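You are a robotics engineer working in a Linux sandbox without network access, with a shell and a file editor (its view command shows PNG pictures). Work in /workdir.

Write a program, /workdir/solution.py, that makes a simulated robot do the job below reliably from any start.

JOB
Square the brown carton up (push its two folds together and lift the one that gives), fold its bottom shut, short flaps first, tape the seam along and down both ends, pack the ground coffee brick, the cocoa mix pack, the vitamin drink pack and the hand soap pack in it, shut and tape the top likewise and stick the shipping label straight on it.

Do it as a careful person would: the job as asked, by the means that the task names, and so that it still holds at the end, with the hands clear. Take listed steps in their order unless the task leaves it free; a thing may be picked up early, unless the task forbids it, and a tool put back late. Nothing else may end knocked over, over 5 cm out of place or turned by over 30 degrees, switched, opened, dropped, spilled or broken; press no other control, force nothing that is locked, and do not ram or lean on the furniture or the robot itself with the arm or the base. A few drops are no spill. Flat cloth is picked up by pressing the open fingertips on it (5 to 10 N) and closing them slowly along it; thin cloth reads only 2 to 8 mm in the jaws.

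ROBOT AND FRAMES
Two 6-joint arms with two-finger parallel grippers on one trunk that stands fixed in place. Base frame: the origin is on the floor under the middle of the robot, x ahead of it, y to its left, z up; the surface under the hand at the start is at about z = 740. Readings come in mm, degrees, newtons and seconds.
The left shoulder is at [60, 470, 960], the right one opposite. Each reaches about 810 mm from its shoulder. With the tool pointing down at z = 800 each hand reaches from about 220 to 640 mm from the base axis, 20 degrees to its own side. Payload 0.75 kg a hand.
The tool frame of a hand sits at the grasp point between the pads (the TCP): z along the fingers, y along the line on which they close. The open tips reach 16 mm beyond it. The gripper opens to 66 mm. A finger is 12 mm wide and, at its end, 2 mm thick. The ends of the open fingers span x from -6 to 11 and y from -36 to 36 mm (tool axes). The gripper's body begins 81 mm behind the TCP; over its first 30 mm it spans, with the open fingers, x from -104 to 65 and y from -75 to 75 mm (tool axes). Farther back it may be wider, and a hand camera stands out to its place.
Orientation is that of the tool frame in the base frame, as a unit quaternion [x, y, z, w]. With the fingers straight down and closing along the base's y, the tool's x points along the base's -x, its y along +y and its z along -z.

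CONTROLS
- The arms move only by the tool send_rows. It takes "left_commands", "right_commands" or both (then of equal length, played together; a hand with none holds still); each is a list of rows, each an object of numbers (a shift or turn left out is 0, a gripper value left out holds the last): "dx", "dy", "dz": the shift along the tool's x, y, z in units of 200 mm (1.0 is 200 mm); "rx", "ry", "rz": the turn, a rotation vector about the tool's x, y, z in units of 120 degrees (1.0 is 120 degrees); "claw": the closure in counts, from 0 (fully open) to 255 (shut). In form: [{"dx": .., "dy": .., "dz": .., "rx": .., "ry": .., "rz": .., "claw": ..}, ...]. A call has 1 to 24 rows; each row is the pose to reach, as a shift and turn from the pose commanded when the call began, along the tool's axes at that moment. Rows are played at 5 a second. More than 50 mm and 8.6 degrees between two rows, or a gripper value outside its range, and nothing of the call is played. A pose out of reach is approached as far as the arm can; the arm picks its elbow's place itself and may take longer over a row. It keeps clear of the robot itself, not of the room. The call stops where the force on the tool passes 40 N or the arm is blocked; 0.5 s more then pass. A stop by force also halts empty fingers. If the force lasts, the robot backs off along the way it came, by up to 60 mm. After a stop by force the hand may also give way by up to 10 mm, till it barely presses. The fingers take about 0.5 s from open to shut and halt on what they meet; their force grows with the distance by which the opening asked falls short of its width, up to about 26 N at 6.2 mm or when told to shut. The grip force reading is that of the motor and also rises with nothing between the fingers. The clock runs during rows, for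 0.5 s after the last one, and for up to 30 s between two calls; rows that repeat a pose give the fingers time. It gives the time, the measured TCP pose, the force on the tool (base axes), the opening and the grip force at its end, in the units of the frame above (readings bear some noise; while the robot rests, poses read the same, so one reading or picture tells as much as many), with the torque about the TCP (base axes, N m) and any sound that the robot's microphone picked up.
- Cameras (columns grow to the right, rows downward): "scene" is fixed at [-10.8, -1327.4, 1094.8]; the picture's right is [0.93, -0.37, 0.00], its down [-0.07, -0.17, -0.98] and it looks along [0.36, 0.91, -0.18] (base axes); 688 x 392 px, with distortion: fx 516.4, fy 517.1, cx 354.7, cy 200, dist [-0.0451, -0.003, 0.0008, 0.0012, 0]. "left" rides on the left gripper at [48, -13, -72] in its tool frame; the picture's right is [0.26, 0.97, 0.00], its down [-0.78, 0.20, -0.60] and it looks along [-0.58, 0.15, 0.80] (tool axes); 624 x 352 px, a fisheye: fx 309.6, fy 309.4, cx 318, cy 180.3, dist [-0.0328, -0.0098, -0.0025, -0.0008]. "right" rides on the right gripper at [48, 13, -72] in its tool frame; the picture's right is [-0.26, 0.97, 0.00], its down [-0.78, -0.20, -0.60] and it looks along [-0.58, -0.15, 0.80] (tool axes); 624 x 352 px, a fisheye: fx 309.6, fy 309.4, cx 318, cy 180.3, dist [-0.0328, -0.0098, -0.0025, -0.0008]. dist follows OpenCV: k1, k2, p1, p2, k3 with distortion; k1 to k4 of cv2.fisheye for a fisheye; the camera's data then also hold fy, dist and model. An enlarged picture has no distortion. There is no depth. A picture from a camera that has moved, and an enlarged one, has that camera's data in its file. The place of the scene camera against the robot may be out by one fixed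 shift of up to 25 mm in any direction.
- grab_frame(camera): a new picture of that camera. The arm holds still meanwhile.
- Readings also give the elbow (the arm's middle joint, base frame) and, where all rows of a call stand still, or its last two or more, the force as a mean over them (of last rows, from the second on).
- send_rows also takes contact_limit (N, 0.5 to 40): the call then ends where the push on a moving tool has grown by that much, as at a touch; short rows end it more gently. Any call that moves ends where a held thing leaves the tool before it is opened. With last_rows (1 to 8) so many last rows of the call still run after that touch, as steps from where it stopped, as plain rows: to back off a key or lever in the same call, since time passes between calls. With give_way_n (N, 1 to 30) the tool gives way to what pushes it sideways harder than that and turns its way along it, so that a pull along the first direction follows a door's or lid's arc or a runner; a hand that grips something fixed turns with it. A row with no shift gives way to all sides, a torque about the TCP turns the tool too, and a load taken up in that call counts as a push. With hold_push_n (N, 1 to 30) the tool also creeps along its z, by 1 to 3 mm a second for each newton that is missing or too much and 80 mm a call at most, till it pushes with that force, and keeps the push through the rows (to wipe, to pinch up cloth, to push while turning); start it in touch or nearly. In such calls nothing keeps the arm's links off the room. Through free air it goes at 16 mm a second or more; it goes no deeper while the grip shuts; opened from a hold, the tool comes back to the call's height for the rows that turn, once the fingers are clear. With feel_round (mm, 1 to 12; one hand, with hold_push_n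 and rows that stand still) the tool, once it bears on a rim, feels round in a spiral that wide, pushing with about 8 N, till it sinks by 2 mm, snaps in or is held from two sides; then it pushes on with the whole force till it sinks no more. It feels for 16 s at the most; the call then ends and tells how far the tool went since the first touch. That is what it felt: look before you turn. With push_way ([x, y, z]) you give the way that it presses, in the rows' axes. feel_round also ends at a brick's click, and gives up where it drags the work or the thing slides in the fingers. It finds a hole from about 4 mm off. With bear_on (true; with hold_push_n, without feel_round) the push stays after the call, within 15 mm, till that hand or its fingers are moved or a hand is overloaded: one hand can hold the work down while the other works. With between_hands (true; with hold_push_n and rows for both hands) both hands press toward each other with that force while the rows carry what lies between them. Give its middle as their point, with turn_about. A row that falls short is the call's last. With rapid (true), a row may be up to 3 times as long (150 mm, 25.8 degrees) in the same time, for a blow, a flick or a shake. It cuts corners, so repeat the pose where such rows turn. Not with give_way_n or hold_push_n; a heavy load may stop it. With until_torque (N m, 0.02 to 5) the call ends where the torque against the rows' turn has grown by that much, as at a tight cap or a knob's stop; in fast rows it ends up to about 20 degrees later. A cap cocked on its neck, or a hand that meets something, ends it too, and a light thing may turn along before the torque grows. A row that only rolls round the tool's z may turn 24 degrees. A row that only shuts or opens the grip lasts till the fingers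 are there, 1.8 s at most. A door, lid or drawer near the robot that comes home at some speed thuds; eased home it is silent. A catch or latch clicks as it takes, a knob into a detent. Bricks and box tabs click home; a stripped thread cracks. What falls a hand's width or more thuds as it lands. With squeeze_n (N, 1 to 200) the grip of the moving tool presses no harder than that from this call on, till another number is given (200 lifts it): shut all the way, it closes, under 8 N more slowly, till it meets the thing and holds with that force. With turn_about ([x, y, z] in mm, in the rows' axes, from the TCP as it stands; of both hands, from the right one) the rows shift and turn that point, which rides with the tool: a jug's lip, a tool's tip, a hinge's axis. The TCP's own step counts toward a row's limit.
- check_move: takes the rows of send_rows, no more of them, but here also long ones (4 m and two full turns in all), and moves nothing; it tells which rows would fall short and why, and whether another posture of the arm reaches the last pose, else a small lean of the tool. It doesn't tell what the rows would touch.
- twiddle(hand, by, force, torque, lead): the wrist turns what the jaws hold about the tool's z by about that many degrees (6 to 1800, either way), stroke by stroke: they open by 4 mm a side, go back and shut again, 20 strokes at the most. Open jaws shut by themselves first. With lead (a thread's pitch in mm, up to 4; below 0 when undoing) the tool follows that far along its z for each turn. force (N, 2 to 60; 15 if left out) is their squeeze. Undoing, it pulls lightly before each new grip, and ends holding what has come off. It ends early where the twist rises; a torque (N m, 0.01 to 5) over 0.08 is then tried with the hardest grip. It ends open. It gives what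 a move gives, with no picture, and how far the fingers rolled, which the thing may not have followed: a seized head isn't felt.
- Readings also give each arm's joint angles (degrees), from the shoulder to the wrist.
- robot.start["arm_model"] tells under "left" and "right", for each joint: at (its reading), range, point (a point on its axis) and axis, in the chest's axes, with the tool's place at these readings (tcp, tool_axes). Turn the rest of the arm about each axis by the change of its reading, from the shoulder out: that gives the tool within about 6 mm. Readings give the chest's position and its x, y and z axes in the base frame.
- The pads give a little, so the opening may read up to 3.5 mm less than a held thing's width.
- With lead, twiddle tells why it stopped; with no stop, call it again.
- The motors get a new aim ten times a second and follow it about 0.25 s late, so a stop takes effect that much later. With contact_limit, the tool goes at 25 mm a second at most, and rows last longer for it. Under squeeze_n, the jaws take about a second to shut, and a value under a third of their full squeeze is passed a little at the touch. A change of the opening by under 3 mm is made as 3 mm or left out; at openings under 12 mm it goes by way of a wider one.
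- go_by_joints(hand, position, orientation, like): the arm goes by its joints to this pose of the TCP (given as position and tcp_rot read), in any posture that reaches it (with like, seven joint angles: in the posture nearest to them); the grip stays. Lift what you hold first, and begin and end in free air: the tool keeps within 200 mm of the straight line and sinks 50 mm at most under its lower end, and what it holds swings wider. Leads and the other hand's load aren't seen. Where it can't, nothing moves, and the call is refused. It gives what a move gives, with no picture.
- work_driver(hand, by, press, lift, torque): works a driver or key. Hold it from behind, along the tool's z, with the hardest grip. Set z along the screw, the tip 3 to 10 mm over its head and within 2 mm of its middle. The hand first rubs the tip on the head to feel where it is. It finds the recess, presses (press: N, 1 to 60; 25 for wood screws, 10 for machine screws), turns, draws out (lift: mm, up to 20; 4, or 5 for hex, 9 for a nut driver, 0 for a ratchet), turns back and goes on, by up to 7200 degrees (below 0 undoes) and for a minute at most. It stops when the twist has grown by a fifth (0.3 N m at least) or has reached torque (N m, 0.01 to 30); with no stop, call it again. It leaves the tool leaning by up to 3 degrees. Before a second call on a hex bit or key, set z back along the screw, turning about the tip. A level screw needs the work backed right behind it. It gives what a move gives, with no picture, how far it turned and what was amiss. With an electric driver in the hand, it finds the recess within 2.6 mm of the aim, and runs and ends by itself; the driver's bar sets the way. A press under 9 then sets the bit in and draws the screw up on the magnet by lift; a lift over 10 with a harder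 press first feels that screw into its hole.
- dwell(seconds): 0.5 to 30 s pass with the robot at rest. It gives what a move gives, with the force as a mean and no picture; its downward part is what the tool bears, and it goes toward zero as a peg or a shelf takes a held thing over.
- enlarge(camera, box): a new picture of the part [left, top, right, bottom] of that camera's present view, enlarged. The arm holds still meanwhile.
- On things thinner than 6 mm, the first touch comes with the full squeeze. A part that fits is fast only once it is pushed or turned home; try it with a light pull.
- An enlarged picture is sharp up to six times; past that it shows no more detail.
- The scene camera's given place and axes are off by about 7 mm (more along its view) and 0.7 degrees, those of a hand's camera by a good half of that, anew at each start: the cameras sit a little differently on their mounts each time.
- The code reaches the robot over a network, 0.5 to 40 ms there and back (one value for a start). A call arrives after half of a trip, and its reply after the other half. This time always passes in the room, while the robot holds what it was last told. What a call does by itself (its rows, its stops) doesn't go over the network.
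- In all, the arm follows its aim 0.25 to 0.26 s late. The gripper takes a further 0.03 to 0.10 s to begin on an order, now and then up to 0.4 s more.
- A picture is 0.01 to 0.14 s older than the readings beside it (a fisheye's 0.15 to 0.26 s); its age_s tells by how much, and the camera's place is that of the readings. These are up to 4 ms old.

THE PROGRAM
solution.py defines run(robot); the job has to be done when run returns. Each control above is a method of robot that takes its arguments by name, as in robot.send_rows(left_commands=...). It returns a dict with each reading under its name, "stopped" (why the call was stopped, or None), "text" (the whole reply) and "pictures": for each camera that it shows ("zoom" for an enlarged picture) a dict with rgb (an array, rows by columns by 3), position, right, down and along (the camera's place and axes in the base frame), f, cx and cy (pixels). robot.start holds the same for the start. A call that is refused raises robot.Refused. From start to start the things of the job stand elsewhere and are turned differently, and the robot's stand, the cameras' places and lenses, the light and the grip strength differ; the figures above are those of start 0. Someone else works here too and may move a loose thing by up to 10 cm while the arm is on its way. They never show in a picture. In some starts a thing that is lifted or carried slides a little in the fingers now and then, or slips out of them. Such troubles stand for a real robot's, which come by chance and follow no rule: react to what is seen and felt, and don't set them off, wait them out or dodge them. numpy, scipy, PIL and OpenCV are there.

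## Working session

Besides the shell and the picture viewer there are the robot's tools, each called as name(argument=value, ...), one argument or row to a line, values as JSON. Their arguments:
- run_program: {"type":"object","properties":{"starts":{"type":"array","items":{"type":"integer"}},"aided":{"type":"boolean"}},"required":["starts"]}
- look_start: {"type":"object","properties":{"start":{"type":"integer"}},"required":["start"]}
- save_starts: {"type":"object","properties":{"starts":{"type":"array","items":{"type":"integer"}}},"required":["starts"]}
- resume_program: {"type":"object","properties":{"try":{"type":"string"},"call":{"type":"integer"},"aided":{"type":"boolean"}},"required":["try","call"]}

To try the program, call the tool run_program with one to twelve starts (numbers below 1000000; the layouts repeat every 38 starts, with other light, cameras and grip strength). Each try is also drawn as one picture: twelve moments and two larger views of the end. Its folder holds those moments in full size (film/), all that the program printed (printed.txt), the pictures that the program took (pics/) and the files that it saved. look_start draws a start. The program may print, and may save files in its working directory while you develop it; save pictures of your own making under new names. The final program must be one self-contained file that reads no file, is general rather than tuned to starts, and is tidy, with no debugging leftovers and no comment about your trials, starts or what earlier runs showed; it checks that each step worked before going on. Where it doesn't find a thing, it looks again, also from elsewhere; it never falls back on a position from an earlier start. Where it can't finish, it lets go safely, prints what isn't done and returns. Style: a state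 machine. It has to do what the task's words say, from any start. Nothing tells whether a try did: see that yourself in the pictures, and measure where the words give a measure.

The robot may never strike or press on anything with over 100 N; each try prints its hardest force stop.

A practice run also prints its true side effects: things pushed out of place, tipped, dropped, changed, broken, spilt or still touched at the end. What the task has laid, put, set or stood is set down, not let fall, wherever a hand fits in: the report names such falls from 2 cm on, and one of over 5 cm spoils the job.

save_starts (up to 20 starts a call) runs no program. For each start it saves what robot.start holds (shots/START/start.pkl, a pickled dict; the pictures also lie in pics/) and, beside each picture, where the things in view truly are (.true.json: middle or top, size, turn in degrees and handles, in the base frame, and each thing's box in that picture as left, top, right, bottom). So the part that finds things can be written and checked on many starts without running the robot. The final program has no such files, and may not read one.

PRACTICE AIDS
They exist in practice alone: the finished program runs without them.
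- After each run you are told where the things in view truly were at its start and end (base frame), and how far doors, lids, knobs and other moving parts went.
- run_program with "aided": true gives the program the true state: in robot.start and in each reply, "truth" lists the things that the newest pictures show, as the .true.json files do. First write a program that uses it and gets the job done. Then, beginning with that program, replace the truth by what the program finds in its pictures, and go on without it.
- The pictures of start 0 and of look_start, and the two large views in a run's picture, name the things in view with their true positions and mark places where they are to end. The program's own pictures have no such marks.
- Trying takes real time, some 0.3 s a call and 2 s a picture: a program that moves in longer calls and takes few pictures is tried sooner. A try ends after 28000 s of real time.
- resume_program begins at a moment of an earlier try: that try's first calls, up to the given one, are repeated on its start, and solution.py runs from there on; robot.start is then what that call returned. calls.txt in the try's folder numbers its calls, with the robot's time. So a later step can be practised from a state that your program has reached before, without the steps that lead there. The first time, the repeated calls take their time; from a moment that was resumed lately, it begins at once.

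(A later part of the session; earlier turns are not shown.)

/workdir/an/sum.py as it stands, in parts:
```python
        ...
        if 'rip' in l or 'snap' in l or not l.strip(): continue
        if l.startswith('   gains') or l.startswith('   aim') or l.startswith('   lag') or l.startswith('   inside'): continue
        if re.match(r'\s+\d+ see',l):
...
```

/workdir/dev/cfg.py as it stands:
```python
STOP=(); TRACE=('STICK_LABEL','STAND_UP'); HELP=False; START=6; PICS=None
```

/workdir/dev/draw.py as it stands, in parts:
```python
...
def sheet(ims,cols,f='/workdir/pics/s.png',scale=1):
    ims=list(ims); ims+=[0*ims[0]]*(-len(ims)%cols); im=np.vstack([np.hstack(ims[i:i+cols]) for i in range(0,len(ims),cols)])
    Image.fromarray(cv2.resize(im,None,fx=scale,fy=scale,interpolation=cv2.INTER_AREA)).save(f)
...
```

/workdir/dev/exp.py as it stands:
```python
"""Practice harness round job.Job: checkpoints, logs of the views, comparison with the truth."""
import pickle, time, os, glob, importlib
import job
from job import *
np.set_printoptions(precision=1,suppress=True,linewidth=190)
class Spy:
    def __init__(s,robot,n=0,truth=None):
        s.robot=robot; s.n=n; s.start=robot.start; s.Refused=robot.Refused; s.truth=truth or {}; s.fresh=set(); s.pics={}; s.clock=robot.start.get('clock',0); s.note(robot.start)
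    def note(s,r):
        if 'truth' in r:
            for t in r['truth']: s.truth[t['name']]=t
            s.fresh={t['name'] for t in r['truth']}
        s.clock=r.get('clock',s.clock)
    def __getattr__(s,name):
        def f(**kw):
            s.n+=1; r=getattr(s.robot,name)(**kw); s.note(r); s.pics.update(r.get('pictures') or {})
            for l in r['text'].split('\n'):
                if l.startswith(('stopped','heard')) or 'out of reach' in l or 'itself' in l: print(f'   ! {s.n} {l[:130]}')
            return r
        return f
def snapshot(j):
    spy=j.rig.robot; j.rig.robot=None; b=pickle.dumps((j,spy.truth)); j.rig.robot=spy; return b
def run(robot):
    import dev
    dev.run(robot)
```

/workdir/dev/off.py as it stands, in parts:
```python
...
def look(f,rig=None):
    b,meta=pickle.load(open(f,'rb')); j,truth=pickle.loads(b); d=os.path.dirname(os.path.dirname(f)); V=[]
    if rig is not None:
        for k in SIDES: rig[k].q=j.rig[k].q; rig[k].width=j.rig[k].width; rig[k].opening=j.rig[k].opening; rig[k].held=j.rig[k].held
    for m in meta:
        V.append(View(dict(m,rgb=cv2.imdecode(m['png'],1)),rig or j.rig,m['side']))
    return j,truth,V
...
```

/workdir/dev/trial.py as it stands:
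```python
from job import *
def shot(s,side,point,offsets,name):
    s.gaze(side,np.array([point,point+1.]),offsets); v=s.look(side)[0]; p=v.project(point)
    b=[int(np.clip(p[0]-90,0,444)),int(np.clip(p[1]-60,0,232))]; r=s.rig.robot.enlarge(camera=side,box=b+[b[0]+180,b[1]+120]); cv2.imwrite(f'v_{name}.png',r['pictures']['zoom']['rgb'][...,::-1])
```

run_program(
  starts=[2,5,1,3,9,10,11,12],
  aided=true,
)

```text
start 2: the program ran to its end; ended at 837 s after 482 calls; force stops 1, the hardest at 41 N; side effects: none; picture: runs/096_start2/film.png
truly, at the start (base frame, mm): brown carton middle [406.0, -326.0, 742.0], turned -102.0 degrees; ground coffee brick middle [336.0, -91.0, 760.0], turned 156.0 degrees; brown carton inside top [363.0, -316.0, 818.0], turned -102.0 degrees; cocoa mix pack middle [331.0, 96.0, 758.0], turned -79.0 degrees; vitamin drink pack middle [446.0, -118.0, 755.0], turned -96.0 degrees; hand soap pack middle [454.0, 99.0, 755.0], turned -102.0 degrees; shipping label middle [537.0, -42.0, 815.0], turned -95.0 degrees; brown carton back bottom flap middle [288.0, -453.0, 751.0], turned to 0.0 degrees (shut 90.0, open 0.0); brown carton back wall middle [375.0, -472.0, 751.0], turned to 178.0 degrees (shut 90.0, open 0.0); brown carton front bottom flap middle [320.0, -307.0, 742.0], turned to 0.0 degrees (shut 90.0, open 0.0); brown carton left bottom flap middle [331.0, -273.0, 748.0], turned to 0.0 degrees (shut 90.0, open 0.0); brown carton left wall middle [414.0, -291.0, 748.0], turned to 2.0 degrees (shut 90.0, open 0.0); brown carton back top flap middle [461.0, -491.0, 751.0], turned to 0.0 degrees (shut 90.0, open 0.0); brown carton front top flap middle [493.0, -345.0, 742.0], turned to 0.0 degrees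 (shut 90.0, open 0.0); brown carton left top flap middle [497.0, -309.0, 748.0], turned to 0.0 degrees (shut 90.0, open 0.0); label feeder middle [563.0, -44.0, 777.0], turned -95.0 degrees
truly, at the end (base frame, mm): brown carton middle [362.0, -29.0, 824.0], turned -6.0 degrees; ground coffee brick middle [640.0, 223.0, 760.0], turned -180.0 degrees; cocoa mix pack middle [520.0, 224.0, 758.0], turned 1.0 degrees; vitamin drink pack middle [264.0, 238.0, 755.0], turned -180.0 degrees; hand soap pack middle [369.0, 239.0, 755.0], turned 0.0 degrees; shipping label middle [538.0, -42.0, 814.0], turned -95.0 degrees; brown carton back top flap middle [325.0, -181.0, 907.0], turned to 0.9 degrees (shut 90.0, open 0.0); brown carton right top flap middle [437.0, -117.0, 938.0], turned to -0.0 degrees (shut 90.0, open 0.0); brown carton back wall middle [353.0, -183.0, 823.0], turned to 92.6 degrees (shut 90.0, open 0.0); brown carton right wall middle [463.0, -118.0, 858.0], turned to 87.4 degrees (shut 90.0, open 0.0); carton leaflet middle [697.0, -427.0, 873.0], turned -86.0 degrees; brown carton right bottom flap middle [441.0, -116.0, 801.0], turned to 89.9 degrees (shut 90.0, open 0.0); brown carton back bottom flap middle [372.0, -145.0, 775.0], turned to 90.0 degrees (shut 90.0, open 0.0); brown carton front top flap middle [335.0, -28.0, 909.0], turned to 0.0 degrees (shut 90.0, open 0.0); brown carton left top flap middle [226.0, -94.0, 870.0], turned to 0.8 degrees (shut 90.0, open 0.0); brown carton front bottom flap middle [374.0, -68.0, 775.0], turned to 90.2 degrees (shut 90.0, open 0.0)
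truly, parts that move: brown carton back bottom flap turns from 90 (shut) to 0 (open) degrees: 0 at the start, -47.7 to 90.7 on the way, 90 at the end; brown carton back wall turns from 90 (shut) to 0 (open) degrees: 178 at the start, 45 to 178 on the way, 92.6 at the end; brown carton front bottom flap turns from 90 (shut) to 0 (open) degrees: 0 at the start, -47.1 to 90.3 on the way, 90.2 at the end; brown carton left bottom flap turns from 90 (shut) to 0 (open) degrees: 0 at the start, 0 to 130.8 on the way, 89.9 at the end; brown carton left wall turns from 90 (shut) to 0 (open) degrees: 2 at the start, 2 to 135 on the way, 87.4 at the end; brown carton back top flap turns from 90 (shut) to 0 (open) degrees: 0 at the start, -0.8 to 4.6 on the way, 0.9 at the end; brown carton front top flap turns from 90 (shut) to 0 (open) degrees: 0 at the start, -4.5 to 1.3 on the way, 0 at the end; brown carton left top flap turns from 90 (shut) to 0 (open) degrees: 0 at the start, 0 to 1 on the way, 0.8 at the end

start 5: the program ran to its end; ended at 988 s after 589 calls; force stops 0; side effects: none; picture: runs/096_start5/film.png
truly, at the start (base frame, mm): brown carton middle [414.0, -76.0, 742.0], turned -67.0 degrees; ground coffee brick middle [351.0, 153.0, 760.0], turned 85.0 degrees; brown carton inside top [373.0, -93.0, 818.0], turned -67.0 degrees; cocoa mix pack middle [387.0, 307.0, 758.0], turned 129.0 degrees; vitamin drink pack middle [478.0, 152.0, 755.0], turned 86.0 degrees; hand soap pack middle [585.0, 290.0, 755.0], turned -43.0 degrees; shipping label middle [643.0, 143.0, 815.0], turned -72.0 degrees; brown carton left bottom flap middle [322.0, -76.0, 748.0], turned to 0.0 degrees (shut 90.0, open 0.0); brown carton front bottom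 flap middle [332.0, -110.0, 742.0], turned to 0.0 degrees (shut 90.0, open 0.0); brown carton left wall middle [400.0, -44.0, 748.0], turned to 2.0 degrees (shut 90.0, open 0.0); brown carton back bottom flap middle [390.0, -249.0, 751.0], turned to 0.0 degrees (shut 90.0, open 0.0); brown carton back wall middle [472.0, -214.0, 751.0], turned to 178.0 degrees (shut 90.0, open 0.0); brown carton right bottom flap middle [407.0, -279.0, 744.0], turned to -0.0 degrees (shut 90.0, open 0.0); brown carton left top flap middle [478.0, -11.0, 748.0], turned to 0.0 degrees (shut 90.0, open 0.0); brown carton right wall middle [485.0, -247.0, 744.0], turned to 2.0 degrees (shut 90.0, open 0.0); brown carton front top flap middle [496.0, -42.0, 742.0], turned to 0.0 degrees (shut 90.0, open 0.0)
truly, at the end (base frame, mm): brown carton middle [399.0, 0.0, 866.0], turned 171.0 degrees; brown carton inside top [387.0, -76.0, 911.0], turned 171.0 degrees; hand soap pack middle [585.0, 290.0, 755.0], turned -43.0 degrees; shipping label middle [643.0, 143.0, 815.0], turned -72.0 degrees; brown carton back wall middle [367.0, -151.0, 866.0], turned to 92.6 degrees (shut 90.0, open 0.0); brown carton back bottom flap middle [374.0, -113.0, 917.0], turned to 90.2 degrees (shut 90.0, open 0.0); brown carton left bottom flap middle [456.0, -86.0, 913.0], turned to 90.0 degrees (shut 90.0, open 0.0); brown carton left wall middle [494.0, -94.0, 866.0], turned to 87.4 degrees (shut 90.0, open 0.0); brown carton right bottom flap middle [310.0, -65.0, 913.0], turned to 90.0 degrees (shut 90.0, open 0.0); brown carton back top flap middle [368.0, -150.0, 778.0], turned to 1.7 degrees (shut 90.0, open 0.0); brown carton front bottom flap middle [393.0, -38.0, 917.0], turned to 90.3 degrees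 (shut 90.0, open 0.0); brown carton left top flap middle [494.0, -94.0, 782.0], turned to 0.0 degrees (shut 90.0, open 0.0); brown carton right wall middle [273.0, -57.0, 866.0], turned to 87.4 degrees (shut 90.0, open 0.0)
truly, parts that move: brown carton left bottom flap turns from 90 (shut) to 0 (open) degrees: 0 at the start, 0 to 130.6 on the way, 90 at the end; brown carton front bottom flap turns from 90 (shut) to 0 (open) degrees: 0 at the start, -54.7 to 90.3 on the way, 90.3 at the end; brown carton left wall turns from 90 (shut) to 0 (open) degrees: 2 at the start, 2 to 135 on the way, 87.4 at the end; brown carton back bottom flap turns from 90 (shut) to 0 (open) degrees: 0 at the start, -54.3 to 90.6 on the way, 90.2 at the end; brown carton back wall turns from 90 (shut) to 0 (open) degrees: 178 at the start, 45 to 178 on the way, 92.6 at the end; brown carton right bottom flap turns from 90 (shut) to 0 (open) degrees: -0 at the start, -0 to 125.8 on the way, 90 at the end; brown carton left top flap turns from 90 (shut) to 0 (open) degrees: 0 at the start, 0 to 0 on the way, 0 at the end; brown carton right wall turns from 90 (shut) to 0 (open) degrees: 2 at the start, 2 to 135 on the way, 87.4 at the end

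start 1: the program ran to its end; ended at 729 s after 387 calls; force stops 3, the hardest at 42 N; side effects: none; picture: runs/096_start1/film.png
truly, at the start (base frame, mm): brown carton middle [376.0, -158.0, 742.0], turned -96.0 degrees; ground coffee brick middle [384.0, 50.0, 760.0], turned -168.0 degrees; brown carton inside top [331.0, -153.0, 818.0], turned -96.0 degrees; cocoa mix pack middle [295.0, 154.0, 758.0], turned 106.0 degrees; vitamin drink pack middle [415.0, 155.0, 755.0], turned 139.0 degrees; hand soap pack middle [520.0, 242.0, 755.0], turned 55.0 degrees; shipping label middle [534.0, 83.0, 815.0], turned -103.0 degrees; brown carton left wall middle [379.0, -123.0, 748.0], turned to 2.0 degrees (shut 90.0, open 0.0); brown carton left top flap middle [464.0, -132.0, 748.0], turned to 0.0 degrees (shut 90.0, open 0.0); brown carton left bottom flap middle [295.0, -114.0, 748.0], turned to 0.0 degrees (shut 90.0, open 0.0); brown carton front top flap middle [464.0, -167.0, 742.0], turned to 0.0 degrees (shut 90.0, open 0.0); brown carton front bottom flap middle [287.0, -148.0, 742.0], turned to 0.0 degrees (shut 90.0, open 0.0); brown carton back wall middle [360.0, -307.0, 751.0], turned to 178.0 degrees (shut 90.0, open 0.0); brown carton back top flap middle [448.0, -316.0, 751.0], turned to 0.0 degrees (shut 90.0, open 0.0); brown carton back bottom flap middle [272.0, -297.0, 751.0], turned to 0.0 degrees (shut 90.0, open 0.0); label feeder middle [560.0, 78.0, 777.0], turned -103.0 degrees
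truly, at the end (base frame, mm): brown carton middle [285.0, 103.0, 866.0], turned -155.0 degrees; ground coffee brick middle [312.0, 389.0, 760.0], turned -180.0 degrees; cocoa mix pack middle [554.0, 389.0, 758.0], turned -179.0 degrees; vitamin drink pack middle [433.0, 389.0, 755.0], turned -179.0 degrees; hand soap pack middle [520.0, 242.0, 755.0], turned 55.0 degrees; shipping label middle [534.0, 83.0, 815.0], turned -103.0 degrees; brown carton front bottom flap middle [276.0, 122.0, 949.0], turned to -32.3 degrees (shut 90.0, open 0.0); brown carton left bottom flap middle [371.0, 68.0, 927.0], turned to 68.0 degrees (shut 90.0, open 0.0); red tape gun middle [520.0, -565.0, 769.0], turned 0.0 degrees; brown carton left wall middle [406.0, 77.0, 866.0], turned to 79.2 degrees (shut 90.0, open 0.0); brown carton back bottom flap middle [328.0, -55.0, 954.0], turned to -16.3 degrees (shut 90.0, open 0.0); brown carton left top flap middle [406.0, 77.0, 781.0], turned to -1.3 degrees (shut 90.0, open 0.0); brown carton back wall middle [324.0, -45.0, 866.0], turned to 100.8 degrees (shut 90.0, open 0.0); brown carton front top flap middle [286.0, 100.0, 778.0], turned to 5.4 degrees (shut 90.0, open 0.0)
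truly, parts that move: brown carton left wall turns from 90 (shut) to 0 (open) degrees: 2 at the start, 2 to 135 on the way, 79.2 at the end; brown carton left top flap turns from 90 (shut) to 0 (open) degrees: 0 at the start, -2.3 to 0 on the way, -1.3 at the end; brown carton left bottom flap turns from 90 (shut) to 0 (open) degrees: 0 at the start, 0 to 132.5 on the way, 68 at the end; brown carton front top flap turns from 90 (shut) to 0 (open) degrees: 0 at the start, -6.2 to 19 on the way, 5.4 at the end; brown carton front bottom flap turns from 90 (shut) to 0 (open) degrees: 0 at the start, -66.5 to 0.1 on the way, -32.3 at the end; brown carton back wall turns from 90 (shut) to 0 (open) degrees: 178 at the start, 45 to 178 on the way, 100.8 at the end; brown carton back top flap turns from 90 (shut) to 0 (open) degrees: 0 at the start, -1.1 to 4.4 on the way, 1.3 at the end; brown carton back bottom flap turns from 90 (shut) to 0 (open) degrees: 0 at the start, -70.3 to 1 on the way, -16.3 at the end

start 3: the program ran to its end; ended at 1318 s after 755 calls; force stops 0; side effects: none; picture: runs/096_start3/film.png
truly, at the start (base frame, mm): brown carton middle [420.0, -185.0, 742.0], turned -90.0 degrees; ground coffee brick middle [315.0, 70.0, 760.0], turned 140.0 degrees; brown carton inside top [375.0, -185.0, 818.0], turned -90.0 degrees; cocoa mix pack middle [320.0, 167.0, 758.0], turned -4.0 degrees; vitamin drink pack middle [447.0, -21.0, 755.0], turned -7.0 degrees; hand soap pack middle [457.0, 192.0, 755.0], turned -129.0 degrees; shipping label middle [545.0, 50.0, 815.0], turned -90.0 degrees; brown carton left wall middle [420.0, -150.0, 748.0], turned to 2.0 degrees (shut 90.0, open 0.0); brown carton left bottom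 flap middle [335.0, -150.0, 748.0], turned to 0.0 degrees (shut 90.0, open 0.0); brown carton front bottom flap middle [331.0, -185.0, 742.0], turned to 0.0 degrees (shut 90.0, open 0.0); brown carton left top flap middle [505.0, -150.0, 748.0], turned to 0.0 degrees (shut 90.0, open 0.0); brown carton front top flap middle [509.0, -185.0, 742.0], turned to 0.0 degrees (shut 90.0, open 0.0); brown carton back wall middle [420.0, -335.0, 751.0], turned to 178.0 degrees (shut 90.0, open 0.0); brown carton back bottom flap middle [331.0, -335.0, 751.0], turned to 0.0 degrees (shut 90.0, open 0.0); brown carton back top flap middle [509.0, -335.0, 751.0], turned to 0.0 degrees (shut 90.0, open 0.0); brown carton right wall middle [420.0, -370.0, 744.0], turned to 2.0 degrees (shut 90.0, open 0.0)
truly, at the end (base frame, mm): brown carton middle [389.0, -56.0, 792.0], turned -18.0 degrees; shipping label middle [383.0, -89.0, 845.0], turned -106.0 degrees; brown carton back top flap middle [359.0, -168.0, 843.0], turned to 90.0 degrees (shut 90.0, open 0.0); brown carton right top flap middle [438.0, -154.0, 839.0], turned to 90.0 degrees (shut 90.0, open 0.0); brown carton back wall middle [347.0, -204.0, 792.0], turned to 92.5 degrees (shut 90.0, open 0.0); red tape gun middle [440.0, -572.0, 769.0], turned 9.0 degrees; brown carton right wall middle [475.0, -165.0, 792.0], turned to 87.5 degrees (shut 90.0, open 0.0); brown carton front top flap middle [377.0, -92.0, 843.0], turned to 90.3 degrees (shut 90.0, open 0.0); brown carton left top flap middle [299.0, -106.0, 839.0], turned to 90.0 degrees (shut 90.0, open 0.0); brown carton back bottom flap middle [359.0, -168.0, 742.0], turned to 90.0 degrees (shut 90.0, open 0.0); brown carton left wall middle [262.0,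 -96.0, 792.0], turned to 87.5 degrees (shut 90.0, open 0.0); brown carton front bottom flap middle [377.0, -92.0, 742.0], turned to 90.0 degrees (shut 90.0, open 0.0)
truly, parts that move: brown carton left wall turns from 90 (shut) to 0 (open) degrees: 2 at the start, 2 to 135 on the way, 87.5 at the end; brown carton left bottom flap turns from 90 (shut) to 0 (open) degrees: 0 at the start, 0 to 132.5 on the way, 89.7 at the end; brown carton front bottom flap turns from 90 (shut) to 0 (open) degrees: 0 at the start, -67.1 to 90.3 on the way, 90 at the end; brown carton left top flap turns from 90 (shut) to 0 (open) degrees: 0 at the start, 0 to 127.4 on the way, 90 at the end; brown carton front top flap turns from 90 (shut) to 0 (open) degrees: 0 at the start, -63.3 to 90.3 on the way, 90.3 at the end; brown carton back wall turns from 90 (shut) to 0 (open) degrees: 178 at the start, 45 to 178 on the way, 92.5 at the end; brown carton back bottom flap turns from 90 (shut) to 0 (open) degrees: 0 at the start, -67.5 to 90.6 on the way, 90 at the end; brown carton back top flap turns from 90 (shut) to 0 (open) degrees: 0 at the start, -63.8 to 90.5 on the way, 90 at the end

start 9: the program ran to its end; ended at 2166 s after 1228 calls; force stops 0; side effects: none; picture: runs/096_start9/film.png
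truly, at the start (base frame, mm): brown carton middle [468.0, -40.0, 742.0], turned -77.0 degrees; ground coffee brick middle [324.0, 148.0, 760.0], turned -87.0 degrees; brown carton inside top [425.0, -50.0, 818.0], turned -77.0 degrees; cocoa mix pack middle [317.0, 331.0, 758.0], turned 101.0 degrees; vitamin drink pack middle [435.0, 164.0, 755.0], turned -99.0 degrees; hand soap pack middle [412.0, 307.0, 755.0], turned -136.0 degrees; shipping label middle [552.0, 179.0, 815.0], turned -72.0 degrees; label feeder middle [576.0, 187.0, 777.0], turned -72.0 degrees; brown carton left bottom flap middle [378.0, -24.0, 748.0], turned to 0.0 degrees (shut 90.0, open 0.0); brown carton front bottom flap middle [382.0, -60.0, 742.0], turned to 0.0 degrees (shut 90.0, open 0.0); brown carton left wall middle [460.0, -6.0, 748.0], turned to 2.0 degrees (shut 90.0, open 0.0); brown carton left top flap middle [543.0, 13.0, 748.0], turned to 0.0 degrees (shut 90.0, open 0.0); brown carton back bottom flap middle [415.0, -206.0, 751.0], turned to 0.0 degrees (shut 90.0, open 0.0); brown carton right bottom flap middle [426.0, -239.0, 744.0], turned to -0.0 degrees (shut 90.0, open 0.0); brown carton front top flap middle [555.0, -20.0, 742.0], turned to 0.0 degrees (shut 90.0, open 0.0); brown carton back wall middle [501.0, -186.0, 751.0], turned to 178.0 degrees (shut 90.0, open 0.0)
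truly, at the end (base frame, mm): brown carton middle [381.0, -2.0, 792.0], turned -7.0 degrees; brown carton inside top [371.0, -78.0, 748.0], turned -7.0 degrees; shipping label middle [387.0, -35.0, 845.0], turned -100.0 degrees; red tape gun middle [498.0, -432.0, 769.0], turned 18.0 degrees; brown carton back top flap middle [371.0, -117.0, 843.0], turned to 89.9 degrees (shut 90.0, open 0.0); brown carton back wall middle [367.0, -155.0, 792.0], turned to 92.1 degrees (shut 90.0, open 0.0); brown carton right top flap middle [447.0, -89.0, 839.0], turned to 90.0 degrees (shut 90.0, open 0.0); label feeder middle [576.0, 187.0, 777.0], turned -72.0 degrees; brown carton right wall middle [485.0, -93.0, 792.0], turned to 87.9 degrees (shut 90.0, open 0.0); brown carton left top flap middle [301.0, -68.0, 839.0], turned to 90.0 degrees (shut 90.0, open 0.0); brown carton front top flap middle [376.0, -40.0, 843.0], turned to 90.3 degrees (shut 90.0, open 0.0); brown carton back bottom flap middle [371.0, -117.0, 742.0], turned to 90.0 degrees (shut 90.0, open 0.0)
truly, parts that move: brown carton left bottom flap turns from 90 (shut) to 0 (open) degrees: 0 at the start, 0 to 131.9 on the way, 89.7 at the end; brown carton front bottom flap turns from 90 (shut) to 0 (open) degrees: 0 at the start, -54.5 to 90.3 on the way, 90 at the end; brown carton left wall turns from 90 (shut) to 0 (open) degrees: 2 at the start, 2 to 135 on the way, 87.9 at the end; brown carton left top flap turns from 90 (shut) to 0 (open) degrees: 0 at the start, 0 to 124.3 on the way, 90 at the end; brown carton back bottom flap turns from 90 (shut) to 0 (open) degrees: 0 at the start, -54.9 to 90.7 on the way, 90 at the end; brown carton right bottom flap turns from 90 (shut) to 0 (open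) degrees: -0 at the start, -0 to 131.8 on the way, 89.7 at the end; brown carton front top flap turns from 90 (shut) to 0 (open) degrees: 0 at the start, -58.9 to 90.3 on the way, 90.3 at the end; brown carton back wall turns from 90 (shut) to 0 (open) degrees: 178 at the start, 45 to 178 on the way, 92.1 at the end

start 10: the program ran to its end; ended at 1452 s after 874 calls; force stops 1, the hardest at 40 N; side effects: none; picture: runs/096_start10/film.png
truly, at the start (base frame, mm): ground coffee brick middle [343.0, -39.0, 760.0], turned 64.0 degrees; brown carton inside top [456.0, -205.0, 818.0], turned -92.0 degrees; cocoa mix pack middle [369.0, 133.0, 758.0], turned -84.0 degrees; vitamin drink pack middle [469.0, 3.0, 755.0], turned 89.0 degrees; hand soap pack middle [564.0, 131.0, 755.0], turned 123.0 degrees; shipping label middle [563.0, -12.0, 815.0], turned -85.0 degrees; brown carton left bottom flap middle [417.0, -169.0, 748.0], turned to 0.0 degrees (shut 90.0, open 0.0); brown carton front bottom flap middle [412.0, -204.0, 742.0], turned to 0.0 degrees (shut 90.0, open 0.0); brown carton back bottom flap middle [407.0, -354.0, 751.0], turned to 0.0 degrees (shut 90.0, open 0.0); brown carton left wall middle [502.0, -172.0, 748.0], turned to 2.0 degrees (shut 90.0, open 0.0); brown carton back wall middle [496.0, -357.0, 751.0], turned to 178.0 degrees (shut 90.0, open 0.0); brown carton left top flap middle [587.0, -175.0, 748.0], turned to 0.0 degrees (shut 90.0, open 0.0); brown carton front top flap middle [590.0, -210.0, 742.0], turned to 0.0 degrees (shut 90.0, open 0.0); brown carton back top flap middle [585.0, -360.0, 751.0], turned to 0.0 degrees (shut 90.0, open 0.0); label feeder middle [589.0, -10.0, 777.0],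 turned -85.0 degrees
truly, at the end (base frame, mm): brown carton middle [365.0, 31.0, 793.0], turned -12.0 degrees; ground coffee brick middle [393.0, -90.0, 767.0], turned -12.0 degrees; brown carton inside top [349.0, -44.0, 748.0], turned -12.0 degrees; cocoa mix pack middle [534.0, 290.0, 758.0], turned 1.0 degrees; vitamin drink pack middle [499.0, 198.0, 755.0], turned -179.0 degrees; hand soap pack middle [407.0, 287.0, 755.0], turned -179.0 degrees; shipping label middle [563.0, -12.0, 815.0], turned -85.0 degrees; brown carton back top flap middle [335.0, -140.0, 876.0], turned to -31.1 degrees (shut 90.0, open 0.0); red tape gun middle [459.0, -599.0, 769.0], turned 32.0 degrees; brown carton right top flap middle [463.0, -68.0, 877.0], turned to -1.4 degrees (shut 90.0, open 0.0); brown carton front top flap middle [369.0, 51.0, 876.0], turned to -32.2 degrees (shut 90.0, open 0.0); brown carton back wall middle [340.0, -120.0, 792.0], turned to 92.6 degrees (shut 90.0, open 0.0); brown carton right wall middle [462.0, -68.0, 792.0], turned to 87.4 degrees (shut 90.0, open 0.0)
truly, parts that move: brown carton left bottom flap turns from 90 (shut) to 0 (open) degrees: 0 at the start, 0 to 132.4 on the way, 89.8 at the end; brown carton front bottom flap turns from 90 (shut) to 0 (open) degrees: 0 at the start, -44.9 to 90.3 on the way, 90.2 at the end; brown carton back bottom flap turns from 90 (shut) to 0 (open) degrees: 0 at the start, -41.2 to 90.7 on the way, 89.9 at the end; brown carton left wall turns from 90 (shut) to 0 (open) degrees: 2 at the start, 2 to 135 on the way, 87.4 at the end; brown carton back wall turns from 90 (shut) to 0 (open) degrees: 178 at the start, 45 to 178 on the way, 92.6 at the end; brown carton left top flap turns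 from 90 (shut) to 0 (open) degrees: 0 at the start, 0 to 0 on the way, -0 at the end; brown carton front top flap turns from 90 (shut) to 0 (open) degrees: 0 at the start, -56.1 to 1.8 on the way, -32.2 at the end; brown carton back top flap turns from 90 (shut) to 0 (open) degrees: 0 at the start, -43.9 to 8.3 on the way, -31.1 at the end

start 11: the program ran to its end; ended at 778 s after 412 calls; force stops 0; side effects: none; picture: runs/096_start11/film.png
truly, at the start (base frame, mm): brown carton middle [358.0, -165.0, 742.0], turned -88.0 degrees; ground coffee brick middle [326.0, 97.0, 760.0], turned -12.0 degrees; brown carton inside top [313.0, -166.0, 818.0], turned -88.0 degrees; cocoa mix pack middle [373.0, 266.0, 758.0], turned -152.0 degrees; vitamin drink pack middle [445.0, 105.0, 755.0], turned -93.0 degrees; hand soap pack middle [567.0, 220.0, 755.0], turned -121.0 degrees; shipping label middle [526.0, 96.0, 815.0], turned -90.0 degrees; brown carton left wall middle [356.0, -130.0, 748.0], turned to 2.0 degrees (shut 90.0, open 0.0); brown carton left bottom flap middle [271.0, -133.0, 748.0], turned to 0.0 degrees (shut 90.0, open 0.0); brown carton front bottom flap middle [269.0, -168.0, 742.0], turned to 0.0 degrees (shut 90.0, open 0.0); brown carton left top flap middle [441.0, -127.0, 748.0], turned to 0.0 degrees (shut 90.0, open 0.0); brown carton front top flap middle [446.0, -162.0, 742.0], turned to 0.0 degrees (shut 90.0, open 0.0); brown carton back wall middle [363.0, -315.0, 751.0], turned to 178.0 degrees (shut 90.0, open 0.0); brown carton back bottom flap middle [274.0, -318.0, 751.0], turned to 0.0 degrees (shut 90.0, open 0.0); brown carton back top flap middle [451.0, -312.0, 751.0], turned to 0.0 degrees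 (shut 90.0, open 0.0); label feeder middle [552.0, 97.0, 777.0], turned -90.0 degrees
truly, at the end (base frame, mm): brown carton middle [361.0, -5.0, 866.0], turned 174.0 degrees; ground coffee brick middle [445.0, 398.0, 760.0], turned 1.0 degrees; cocoa mix pack middle [373.0, 266.0, 758.0], turned -152.0 degrees; vitamin drink pack middle [327.0, 411.0, 755.0], turned -178.0 degrees; hand soap pack middle [567.0, 220.0, 755.0], turned -121.0 degrees; shipping label middle [526.0, 96.0, 815.0], turned -90.0 degrees; brown carton back bottom flap middle [341.0, -127.0, 940.0], turned to 52.9 degrees (shut 90.0, open 0.0); brown carton back wall middle [337.0, -157.0, 866.0], turned to 92.5 degrees (shut 90.0, open 0.0); red tape gun middle [452.0, -526.0, 769.0], turned -12.0 degrees; brown carton left bottom flap middle [422.0, -88.0, 914.0], turned to 88.7 degrees (shut 90.0, open 0.0); brown carton left wall middle [460.0, -94.0, 866.0], turned to 87.5 degrees (shut 90.0, open 0.0); brown carton right bottom flap middle [276.0, -75.0, 914.0], turned to 88.7 degrees (shut 90.0, open 0.0); brown carton front bottom flap middle [357.0, -36.0, 940.0], turned to 53.0 degrees (shut 90.0, open 0.0); brown carton back top flap middle [338.0, -156.0, 778.0], turned to 1.4 degrees (shut 90.0, open 0.0); brown carton left top flap middle [460.0, -94.0, 782.0], turned to 0.0 degrees (shut 90.0, open 0.0); brown carton right wall middle [238.0, -69.0, 866.0], turned to 87.5 degrees (shut 90.0, open 0.0)
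truly, parts that move: brown carton left wall turns from 90 (shut) to 0 (open) degrees: 2 at the start, 2 to 135.1 on the way, 87.5 at the end; brown carton left bottom flap turns from 90 (shut) to 0 (open) degrees: 0 at the start, 0 to 129.1 on the way, 88.7 at the end; brown carton front bottom flap turns from 90 (shut) to 0 (open) degrees: 0 at the start, -51.9 to 90.3 on the way, 53 at the end; brown carton left top flap turns from 90 (shut) to 0 (open) degrees: 0 at the start, 0 to 0 on the way, 0 at the end; brown carton front top flap turns from 90 (shut) to 0 (open) degrees: 0 at the start, -2.2 to 2.9 on the way, 0.3 at the end; brown carton back wall turns from 90 (shut) to 0 (open) degrees: 178 at the start, 45 to 178 on the way, 92.5 at the end; brown carton back bottom flap turns from 90 (shut) to 0 (open) degrees: 0 at the start, -51 to 90.6 on the way, 52.9 at the end; brown carton back top flap turns from 90 (shut) to 0 (open) degrees: 0 at the start, -0.4 to 4.7 on the way, 1.4 at the end

start 12: the program ran to its end; ended at 1366 s after 778 calls; force stops 0; side effects: none; picture: runs/096_start12/film.png
truly, at the start (base frame, mm): brown carton middle [470.0, -85.0, 742.0], turned -90.0 degrees; ground coffee brick middle [385.0, 110.0, 760.0], turned 0.0 degrees; brown carton inside top [425.0, -85.0, 818.0], turned -90.0 degrees; cocoa mix pack middle [438.0, 194.0, 758.0], turned 169.0 degrees; vitamin drink pack middle [494.0, 92.0, 755.0], turned -73.0 degrees; hand soap pack middle [433.0, 276.0, 755.0], turned 1.0 degrees; shipping label middle [595.0, 150.0, 815.0], turned -90.0 degrees; label feeder middle [621.0, 150.0, 777.0], turned -90.0 degrees; brown carton left bottom flap middle [385.0, -50.0, 748.0], turned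 to 0.0 degrees (shut 90.0, open 0.0); brown carton front bottom flap middle [381.0, -85.0, 742.0], turned to 0.0 degrees (shut 90.0, open 0.0); brown carton left wall middle [470.0, -50.0, 748.0], turned to 2.0 degrees (shut 90.0, open 0.0); brown carton back bottom flap middle [381.0, -235.0, 751.0], turned to 0.0 degrees (shut 90.0, open 0.0); brown carton left top flap middle [555.0, -50.0, 748.0], turned to 0.0 degrees (shut 90.0, open 0.0); brown carton right bottom flap middle [385.0, -270.0, 744.0], turned to -0.0 degrees (shut 90.0, open 0.0); brown carton back wall middle [470.0, -235.0, 751.0], turned to 178.0 degrees (shut 90.0, open 0.0); brown carton front top flap middle [559.0, -85.0, 742.0], turned to 0.0 degrees (shut 90.0, open 0.0)
truly, at the end (base frame, mm): brown carton middle [408.0, 8.0, 792.0], turned -17.0 degrees; brown carton inside top [386.0, -66.0, 748.0], turned -17.0 degrees; shipping label middle [402.0, -28.0, 845.0], turned -106.0 degrees; red tape gun middle [488.0, -474.0, 769.0], turned 8.0 degrees; brown carton back top flap middle [381.0, -104.0, 843.0], turned to 89.9 degrees (shut 90.0, open 0.0); brown carton back wall middle [370.0, -141.0, 792.0], turned to 92.4 degrees (shut 90.0, open 0.0); brown carton right top flap middle [459.0, -89.0, 839.0], turned to 90.0 degrees (shut 90.0, open 0.0); brown carton right wall middle [496.0, -99.0, 792.0], turned to 87.6 degrees (shut 90.0, open 0.0); brown carton front top flap middle [397.0, -29.0, 843.0], turned to 90.3 degrees (shut 90.0, open 0.0); brown carton left top flap middle [319.0, -44.0, 839.0], turned to 90.0 degrees (shut 90.0, open 0.0); label feeder middle [621.0, 150.0, 777.0], turned -90.0 degrees; brown carton back bottom flap middle [381.0, -104.0, 742.0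], turned to 90.0 degrees (shut 90.0, open 0.0)
truly, parts that move: brown carton left bottom flap turns from 90 (shut) to 0 (open) degrees: 0 at the start, 0 to 128.6 on the way, 89.7 at the end; brown carton front bottom flap turns from 90 (shut) to 0 (open) degrees: 0 at the start, -54.4 to 90.3 on the way, 90 at the end; brown carton left wall turns from 90 (shut) to 0 (open) degrees: 2 at the start, 2 to 135 on the way, 87.6 at the end; brown carton back bottom flap turns from 90 (shut) to 0 (open) degrees: 0 at the start, -54.2 to 90.6 on the way, 90 at the end; brown carton left top flap turns from 90 (shut) to 0 (open) degrees: 0 at the start, 0 to 129.4 on the way, 90 at the end; brown carton right bottom flap turns from 90 (shut) to 0 (open) degrees: -0 at the start, -0 to 130.8 on the way, 89.7 at the end; brown carton back wall turns from 90 (shut) to 0 (open) degrees: 178 at the start, 45 to 178 on the way, 92.4 at the end; brown carton front top flap turns from 90 (shut) to 0 (open) degrees: 0 at the start, -59.1 to 90.3 on the way, 90.3 at the end
```

```bash
cd /workdir; sed -i "s/if l.startswith('   gains')/if re.match(r'\\\\s+\\\\d+ [lr]\\\\[',l) or 'roller' in l[:16] or l.startswith('   gains')/" an/sum.py && python3 an/sum.py 096 16
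```

```text
== 096_start1 calls 381 t 715 make_room5 recover6 slide_car4 square_up1 fold_shor7
  [73 t=131 MAKE_ROOM]
  ! 84 stopped in row 5 (left hand): the held thing left the tool; the commanded pose is now the measured one
  MAKE_ROOM: stopped in row 5 (left hand): the held thing left the tool; the commanded pose is now the measured one
  [181 t=309 STAND_UP]
  ! 183 right hand out of reach, approached as far as the arm can: row 2 (row 2: the arm would meet the robot's body; short by 9.0 mm and
  STAND_UP: the right arm is not where it was sent
  [255 t=444 FOLD_SHORT_FLAPS]
  261 insp 0.77 uptur [391,-107,-22,77,70,65,-33,-35] err [1,0,0,0,2,47,0,-2]
  [261 t=452 FOLD_LONG_FLAPS]
  FOLD_LONG_FLAPS: the long flaps do not go down
  [288 t=521 FOLD_SHORT_FLAPS]
  294 insp 0.57 uptur [351,-66,-10,67,56,68,-29,47] err [2,1,0,0,3,37,3,76]
  [294 t=528 FOLD_LONG_FLAPS]
  FOLD_LONG_FLAPS: the right long flap does not go down
  [312 t=567 FOLD_SHORT_FLAPS]
  318 insp 0.59 uptur [320,-56,-8,72,65,81,-31,56] err [2,1,1,0,2,47,2,90]
== 096_start10 calls 862 t 1440 make_room6 slide_car3 square_up1 fold_shor3 tape_seam4 recover5 turn_over1 pack6
  [181 t=300 CHECK_SQUARE]
  187 insp 0.80 tube [339,-130,-80,82,0,0,0,0] err [2,-15,-1,4,0,0,0,0]
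  [326 t=577 PUT_GUN_BACK]
  ! 329 stopped in row 13 (right hand): the held thing left the tool; the commanded pose is now the measured one
  PUT_GUN_BACK: stopped in row 13 (right hand): the held thing left the tool; the commanded pose is now the measured one
  [339 t=610 CHECK_TAPE]
  The tape has a gap at the far end and the seam
  [425 t=759 CHECK_TAPE]
  The tape has a gap at the far end and the seam
  [517 t=914 CHECK_TAPE]
  The tape has a gap at the far end and the seam
  [664 t=1180 PACK]
  ! 688 stopped in row 11 (left hand): the force on the tool passed its limit at 40 N (the readings are from after the stop); the commande
  PACK: stopped in row 11 (left hand): the force on the tool passed its limit at 40 N (the readings are from after the stop); the commanded pose is now 
  [688 t=1218 RECOVER]
  698 see ground BAD 18/54 by [1,-1,-1,1,1,0] err[4,-5,6]
== 096_start11 calls 406 t 762 make_room4 slide_car2 square_up1 fold_shor3 recover4
  [0 t=0 LOOK_ROUND]
  39 see tape g 70/75 by [4,7,3] err[-12,-5,0]
  [130 t=221 CHECK_SQUARE]
  136 insp 0.81 tube [333,-191,-87,82,0,0,0,0] err [-6,-19,-1,5,0,0,0,0]
  [226 t=406 FETCH_GUN]
  236 see tape g 67/73 by [4,6,3] err[-11,-6,0]
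  FETCH_GUN: the right arm cannot reach [ 399. -539.  759.]
  [244 t=441 PUT_GUN_BACK]
  248 see tape g 72/80 by [3,7,3] err[-12,-5,0]
  [269 t=492 FETCH_GUN]
  279 see tape g 70/75 by [3,5,2] err[-12,-6,-1]
  FETCH_GUN: the right arm cannot reach [ 398. -539.  759.]
  [287 t=526 PUT_GUN_BACK]
  291 see tape g 72/80 by [4,8,3] err[-11,-5,0]
  [312 t=577 FETCH_GUN]
  322 see tape g 71/75 by [5,6,2] err[-12,-6,-1]
== 096_start12 calls 755 t 1330 make_room6 recover2 slide_car3 square_up1 fold_shor6 tape_seam2 turn_over1 pack6 clear_way1
  [55 t=111 MAKE_ROOM]
  ! 65 stopped in row 6 (left hand): the held thing left the tool; the commanded pose is now the measured one
  MAKE_ROOM: stopped in row 6 (left hand): the held thing left the tool; the commanded pose is now the measured one
  [328 t=568 PUT_GUN_BACK]
  ! 330 stopped in row 4 (right hand): the held thing left the tool; the commanded pose is now the measured one
  PUT_GUN_BACK: stopped in row 4 (right hand): the held thing left the tool; the commanded pose is now the measured one
  [348 t=605 PUT_GUN_BACK]
  352 see tape g 25/31 by [1,1,1,0,0,-2] err[15,4,-1]
  [512 t=907 PACK]
  525 see hand s BAD 0/56 by [0,0,0] err[99,8,-1]
  [755 t=1330 PRESS_LABEL]
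  The job is done.
== 096_start2 calls 479 t 831 make_room6 slide_car5 square_up1 fold_shor3 tape_seam1 turn_over1 recover5
  [377 t=674 TURN_OVER]
  ! 387 stopped in row 4 (left hand): the force on the tool passed its limit at 41 N (the readings are from after the stop); the commanded
  TURN_OVER: stopped in row 4 (left hand): the force on the tool passed its limit at 41 N (the readings are from after the stop); the commanded pose is 
  [395 t=726 CHECK_TURN]
  CHECK_TURN: the carton is not to be seen as it should be
  [413 t=748 CHECK_TURN]
  CHECK_TURN: the carton is not to be seen as it should be
  [431 t=770 CHECK_TURN]
  CHECK_TURN: the carton is not to be seen as it should be
  [449 t=794 CHECK_TURN]
  CHECK_TURN: the carton is not to be seen as it should be
  [467 t=817 CHECK_TURN]
  CHECK_TURN: the carton is not to be seen as it should be
  [479 t=831 GIVE_UP]
  Not done: packing the ground coffee brick, packing the cocoa mix pack, packing the vitamin drink pack, packing the hand soap pack, taping the top, sti
== 096_start3 calls 732 t 1283 make_room5 slide_car3 square_up1 fold_shor6 tape_seam2 turn_over1 pack5 clear_way2
  [169 t=285 CHECK_SQUARE]
  175 insp 0.80 tube [329,-144,-82,82,0,0,0,0] err [1,-15,0,5,0,0,0,0]
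  [732 t=1283 PRESS_LABEL]
  The job is done.
== 096_start5 calls 586 t 983 make_room3 slide_car5 square_up1 fold_shor3 tape_seam3 recover4
  [153 t=264 CHECK_SQUARE]
  159 insp 0.77 tube [361,-146,-84,83,0,0,0,0] err [-2,-16,-1,6,0,0,0,0]
  [317 t=566 CHECK_TAPE]
  The tape has a gap at the seam
  [410 t=721 CHECK_TAPE]
  The tape has a gap at the seam
  [488 t=852 PUT_GUN_BACK]
  ! 490 heard: thud
  ! 490 stopped in row 14 (right hand): the held thing left the tool; the commanded pose is now the measured one
  PUT_GUN_BACK: stopped in row 14 (right hand): the held thing left the tool; the commanded pose is now the measured one
  [496 t=870 PUT_GUN_BACK]
  PUT_GUN_BACK: the tape gun is not to be seen
  [520 t=900 PUT_GUN_BACK]
  PUT_GUN_BACK: the tape gun is not to be seen
  [544 t=930 PUT_GUN_BACK]
  PUT_GUN_BACK: the tape gun is not to be seen
== 096_start9 calls 1204 t 2129 make_room3 slide_car4 square_up1 fold_shor6 tape_seam8 turn_over1 pack5 recover1 clear_way1
  [146 t=261 CHECK_SQUARE]
  152 insp 0.79 tube [340,-114,-83,84,0,0,0,0] err [1,-14,0,5,0,0,0,0]
  [310 t=569 CHECK_TAPE]
  The tape has a gap at the far end and the seam
  [401 t=722 CHECK_TAPE]
  The tape has a gap at the far end and the seam
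  [492 t=875 CHECK_TAPE]
  The tape has a gap at the far end and the seam
  [910 t=1630 CHECK_TAPE]
  The tape has a gap at the far end and the near end and the seam
  [1003 t=1792 CHECK_TAPE]
  The tape has a gap at the far end and the seam
  [1046 t=1861 TAPE_SEAM]
  ! 1049 stopped in row 6 (right hand): the held thing left the tool; the commanded pose is now the measured one
  TAPE_SEAM: stopped in row 6 (right hand): the held thing left the tool; the commanded pose is now the measured one
  [1059 t=1883 CHECK_TAPE]
```

```bash
cd /workdir && for s in 9 10 5; do echo == $s; awk '/TAPE_SEAM/{f=1} /FETCH_GUN/{if(f)n++} f&&n<2' runs/096_start$s/out.txt | grep -vE "see |insp|t=" | cut -c1-110 | tr '\n' ';' | sed 's/   */ /g; s/heard: //g' | cut -c1-1100; echo; done; ls runs/096_start9/looks | awk '$1>"0309" && $1<"0345"' | tr '\n' ' '; cat dev/off.py; grep -n "^def " dev/draw.py
```

```text
== 9
 aim -26.0; aim -1.0; aim -1.0; ! 281 rip; ! 286 rip, rip, rip; ! 292 rip, rip; ! 293 snap; gains [ 2 -1 -1]; gains [-1 -1 0]; gains [42 36 39]; gains [ 0 0 11 24 31 34 37 40 43 44 45 0]; gains [30 4 8 20 26 30 31 29 29 28 28 1];The tape has a gap at the far end and the seam; lag span [-6. -1. 3.]; aim -27.0; aim -2.0; aim 0.0; ! 373 rip; ! 378 rip, rip, rip, rip; ! 383 rip; ! 384 rip; ! 386 snap; gains [ 2 0 -1]; gains [-2 1 1]; gains [39 35 40]; gains [ 8 6 13 24 32 36 38 42 43 44 42 1]; gains [30 5 10 20 28 30 31 30 29 28 27 2];The tape has a gap at the far end and the seam; lag span [-6. -1. 3.];

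== 10
 aim -27.0; aim -1.0; ! 305 rip; aim -1.0; ! 311 snap, rip, rip; ! 316 rip, rip, rip, rip; ! 321 rip; ! 322 rip; ! 323 snap; ! 329 stopped in row 13 (right hand): the held thing left the tool; the commanded pose is now the measured ;PUT_GUN_BACK: stopped in row 13 (right hand): the held thing left the tool; the commanded pose is now the meas; gains [ 0 0 18]; gains [-1 1 56]; gains [48 42 43]; gains [ 2 6 21 31 39 44 46 49 49 49 44 1]; gains [37 41 47 45 40 39 35 31 28 24 21 0];The tape has a gap at the far end and the seam; lag span [-6. 1. 4.]; aim -27.0; aim -1.0; aim -1.0; ! 398 rip, rip; ! 402 rip, rip, rip; ! 407 rip; ! 408 rip; ! 409 snap; gains [ 0 0 24]; gains [ 0 -1 54]; gains [47 43 40]; gains [ 0 5 19 30 38 43 46 47 48 47 45 0]; gains [38 43 51 46 40 37 34 31 27 24 20 0];The tape has a gap at the far end and the seam; lag span [-7. 0. 4.];

== 5
 aim 6.0; aim 0.0; ! 281 rip, rip; aim -5.0; ! 287 rip, rip; ! 292 rip, rip, rip; ! 295 rip; ! 297 rip; ! 298 rip; ! 299 snap; gains [34 50 52]; gains [21 21 20]; gains [ 0 0 1 15 26 33 37 39 41 42 41 40]; gains [ 7 6 7 16 24 29 30 28 28 26 24 24];The tape has a gap at the seam; lag span [-8. 0. 4.]; aim 28.0; aim 1.0; aim -8.0; aim 0.0; ! 386 rip, rip, rip; ! 389 rip; ! 391 rip; ! 392 rip; ! 393 snap; gains [48 51 50]; gains [22 20 20]; gains [ 1 0 3 17 29 34 39 40 40 40 39 38]; gains [ 4 3 8 17 25 28 30 29 27 25 24 23];The tape has a gap at the seam; lag span [-9. 0. 4.];

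0310.pkl 0313.pkl 0316.pkl 0319.pkl 0322.pkl 0325.pkl 0328.pkl 0331.pkl 0338.pkl 0341.pkl """offline helpers"""
import sys; sys.path.insert(0,'/workdir/dev')
from draw import *
import dev, pickle, glob, time, os
np.set_printoptions(precision=1,suppress=True,linewidth=190)
def look(f,rig=None):
    b,meta=pickle.load(open(f,'rb')); j,truth=pickle.loads(b); d=os.path.dirname(os.path.dirname(f)); V=[]
    if rig is not None:
        for k in SIDES: rig[k].q=j.rig[k].q; rig[k].width=j.rig[k].width; rig[k].opening=j.rig[k].opening; rig[k].held=j.rig[k].held
    for m in meta:
        V.append(View(dict(m,rgb=cv2.imdecode(m['png'],1)),rig or j.rig,m['side']))
    return j,truth,V
def survey(d,n=8):
    F=sorted(glob.glob(f'/workdir/runs/{d}/looks/*.pkl'))[:n]; j,T,V=look(F[0])
    for f in F[1:]: _,T,v=look(f,j.rig); V+=v
    for k in SIDES: j.rig[k].card=card_chroma([v for v in V if v.arm.side==k])
    return j,T,V
from dev import true_place, i_
3:def overlay(view,things,scale=1,screens=(),radius=4,plain=0,tint=None):
14:def sheet(ims,cols,f='/workdir/pics/s.png',scale=1):
17:def ortho(views,z,screens=()):
```

```bash
cd /workdir && cat > an/tc.py <<'E'
import sys; sys.path.insert(0,'/workdir/dev')
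from off import *
ims=[]
for a in sys.argv[2:]:
    r,n=a.split('@'); j,T,V=look(f'runs/{r}/looks/{int(n):04d}.pkl'); im=V[0].rgb.astype(np.uint8).copy(); cv2.putText(im,a,(5,15),0,.5,(0,255,0)); ims.append(im)
sheet(ims,int(sys.argv[1]))
E
ls runs/096_start5/looks | awk '$1>"0316" && $1<"0345"' | tr '\n' ' '; ls runs/096_start10/looks | awk '$1>"0338" && $1<"0370"' | tr '\n' ' '; python3 an/tc.py 2 096_start9@319 096_start9@328 096_start9@331 096_start9@325
```

```text
0317.pkl 0320.pkl 0323.pkl 0326.pkl 0329.pkl 0332.pkl 0335.pkl 0342.pkl 0339.pkl 0342.pkl 0345.pkl 0348.pkl 0351.pkl 0354.pkl 0357.pkl 0360.pkl 0367.pkl 
```

View /workdir/pics/s.png

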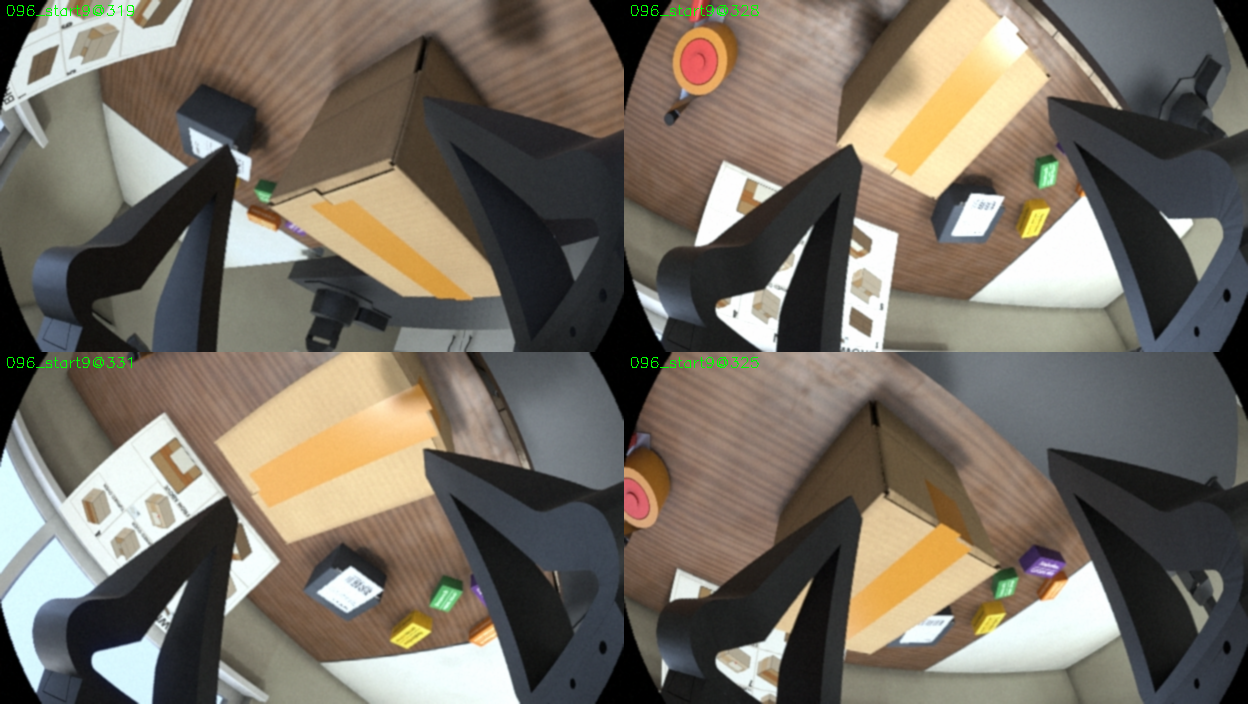

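```bash
cd /workdir && echo "STOP=('PUT_GUN_BACK',); TRACE=('TAPE_SEAM',); HELP=False; START=9; PICS=lambda s,steps: __import__('job').at(s.carton.mouth(),(120,0,50)) if 'right' in steps else None
W=130" > dev/cfg.py; ls runs/096_start9/ck | grep -E "TAPE_SEAM|FETCH_GUN" | head -3; ls shots | tr '\n' ' '
```

```text
0242_FETCH_GUN_t450.pkl
0260_TAPE_SEAM_t477.pkl
0335_FETCH_GUN_t607.pkl
0 1 10 11 12 13 14 15 16 17 18 19 2 3 4 5 6 7 8 9 
```

```bash
cd /workdir && cat >> dev/dev.py <<'E'
def halt(*a,**k): raise SystemError('halt')
for n in getattr(cfg,'HALT',()): setattr(Dev,n,halt)
E
echo "HALT=('tape_near_end',)" >> dev/cfg.py
```

```text
(no output)
```

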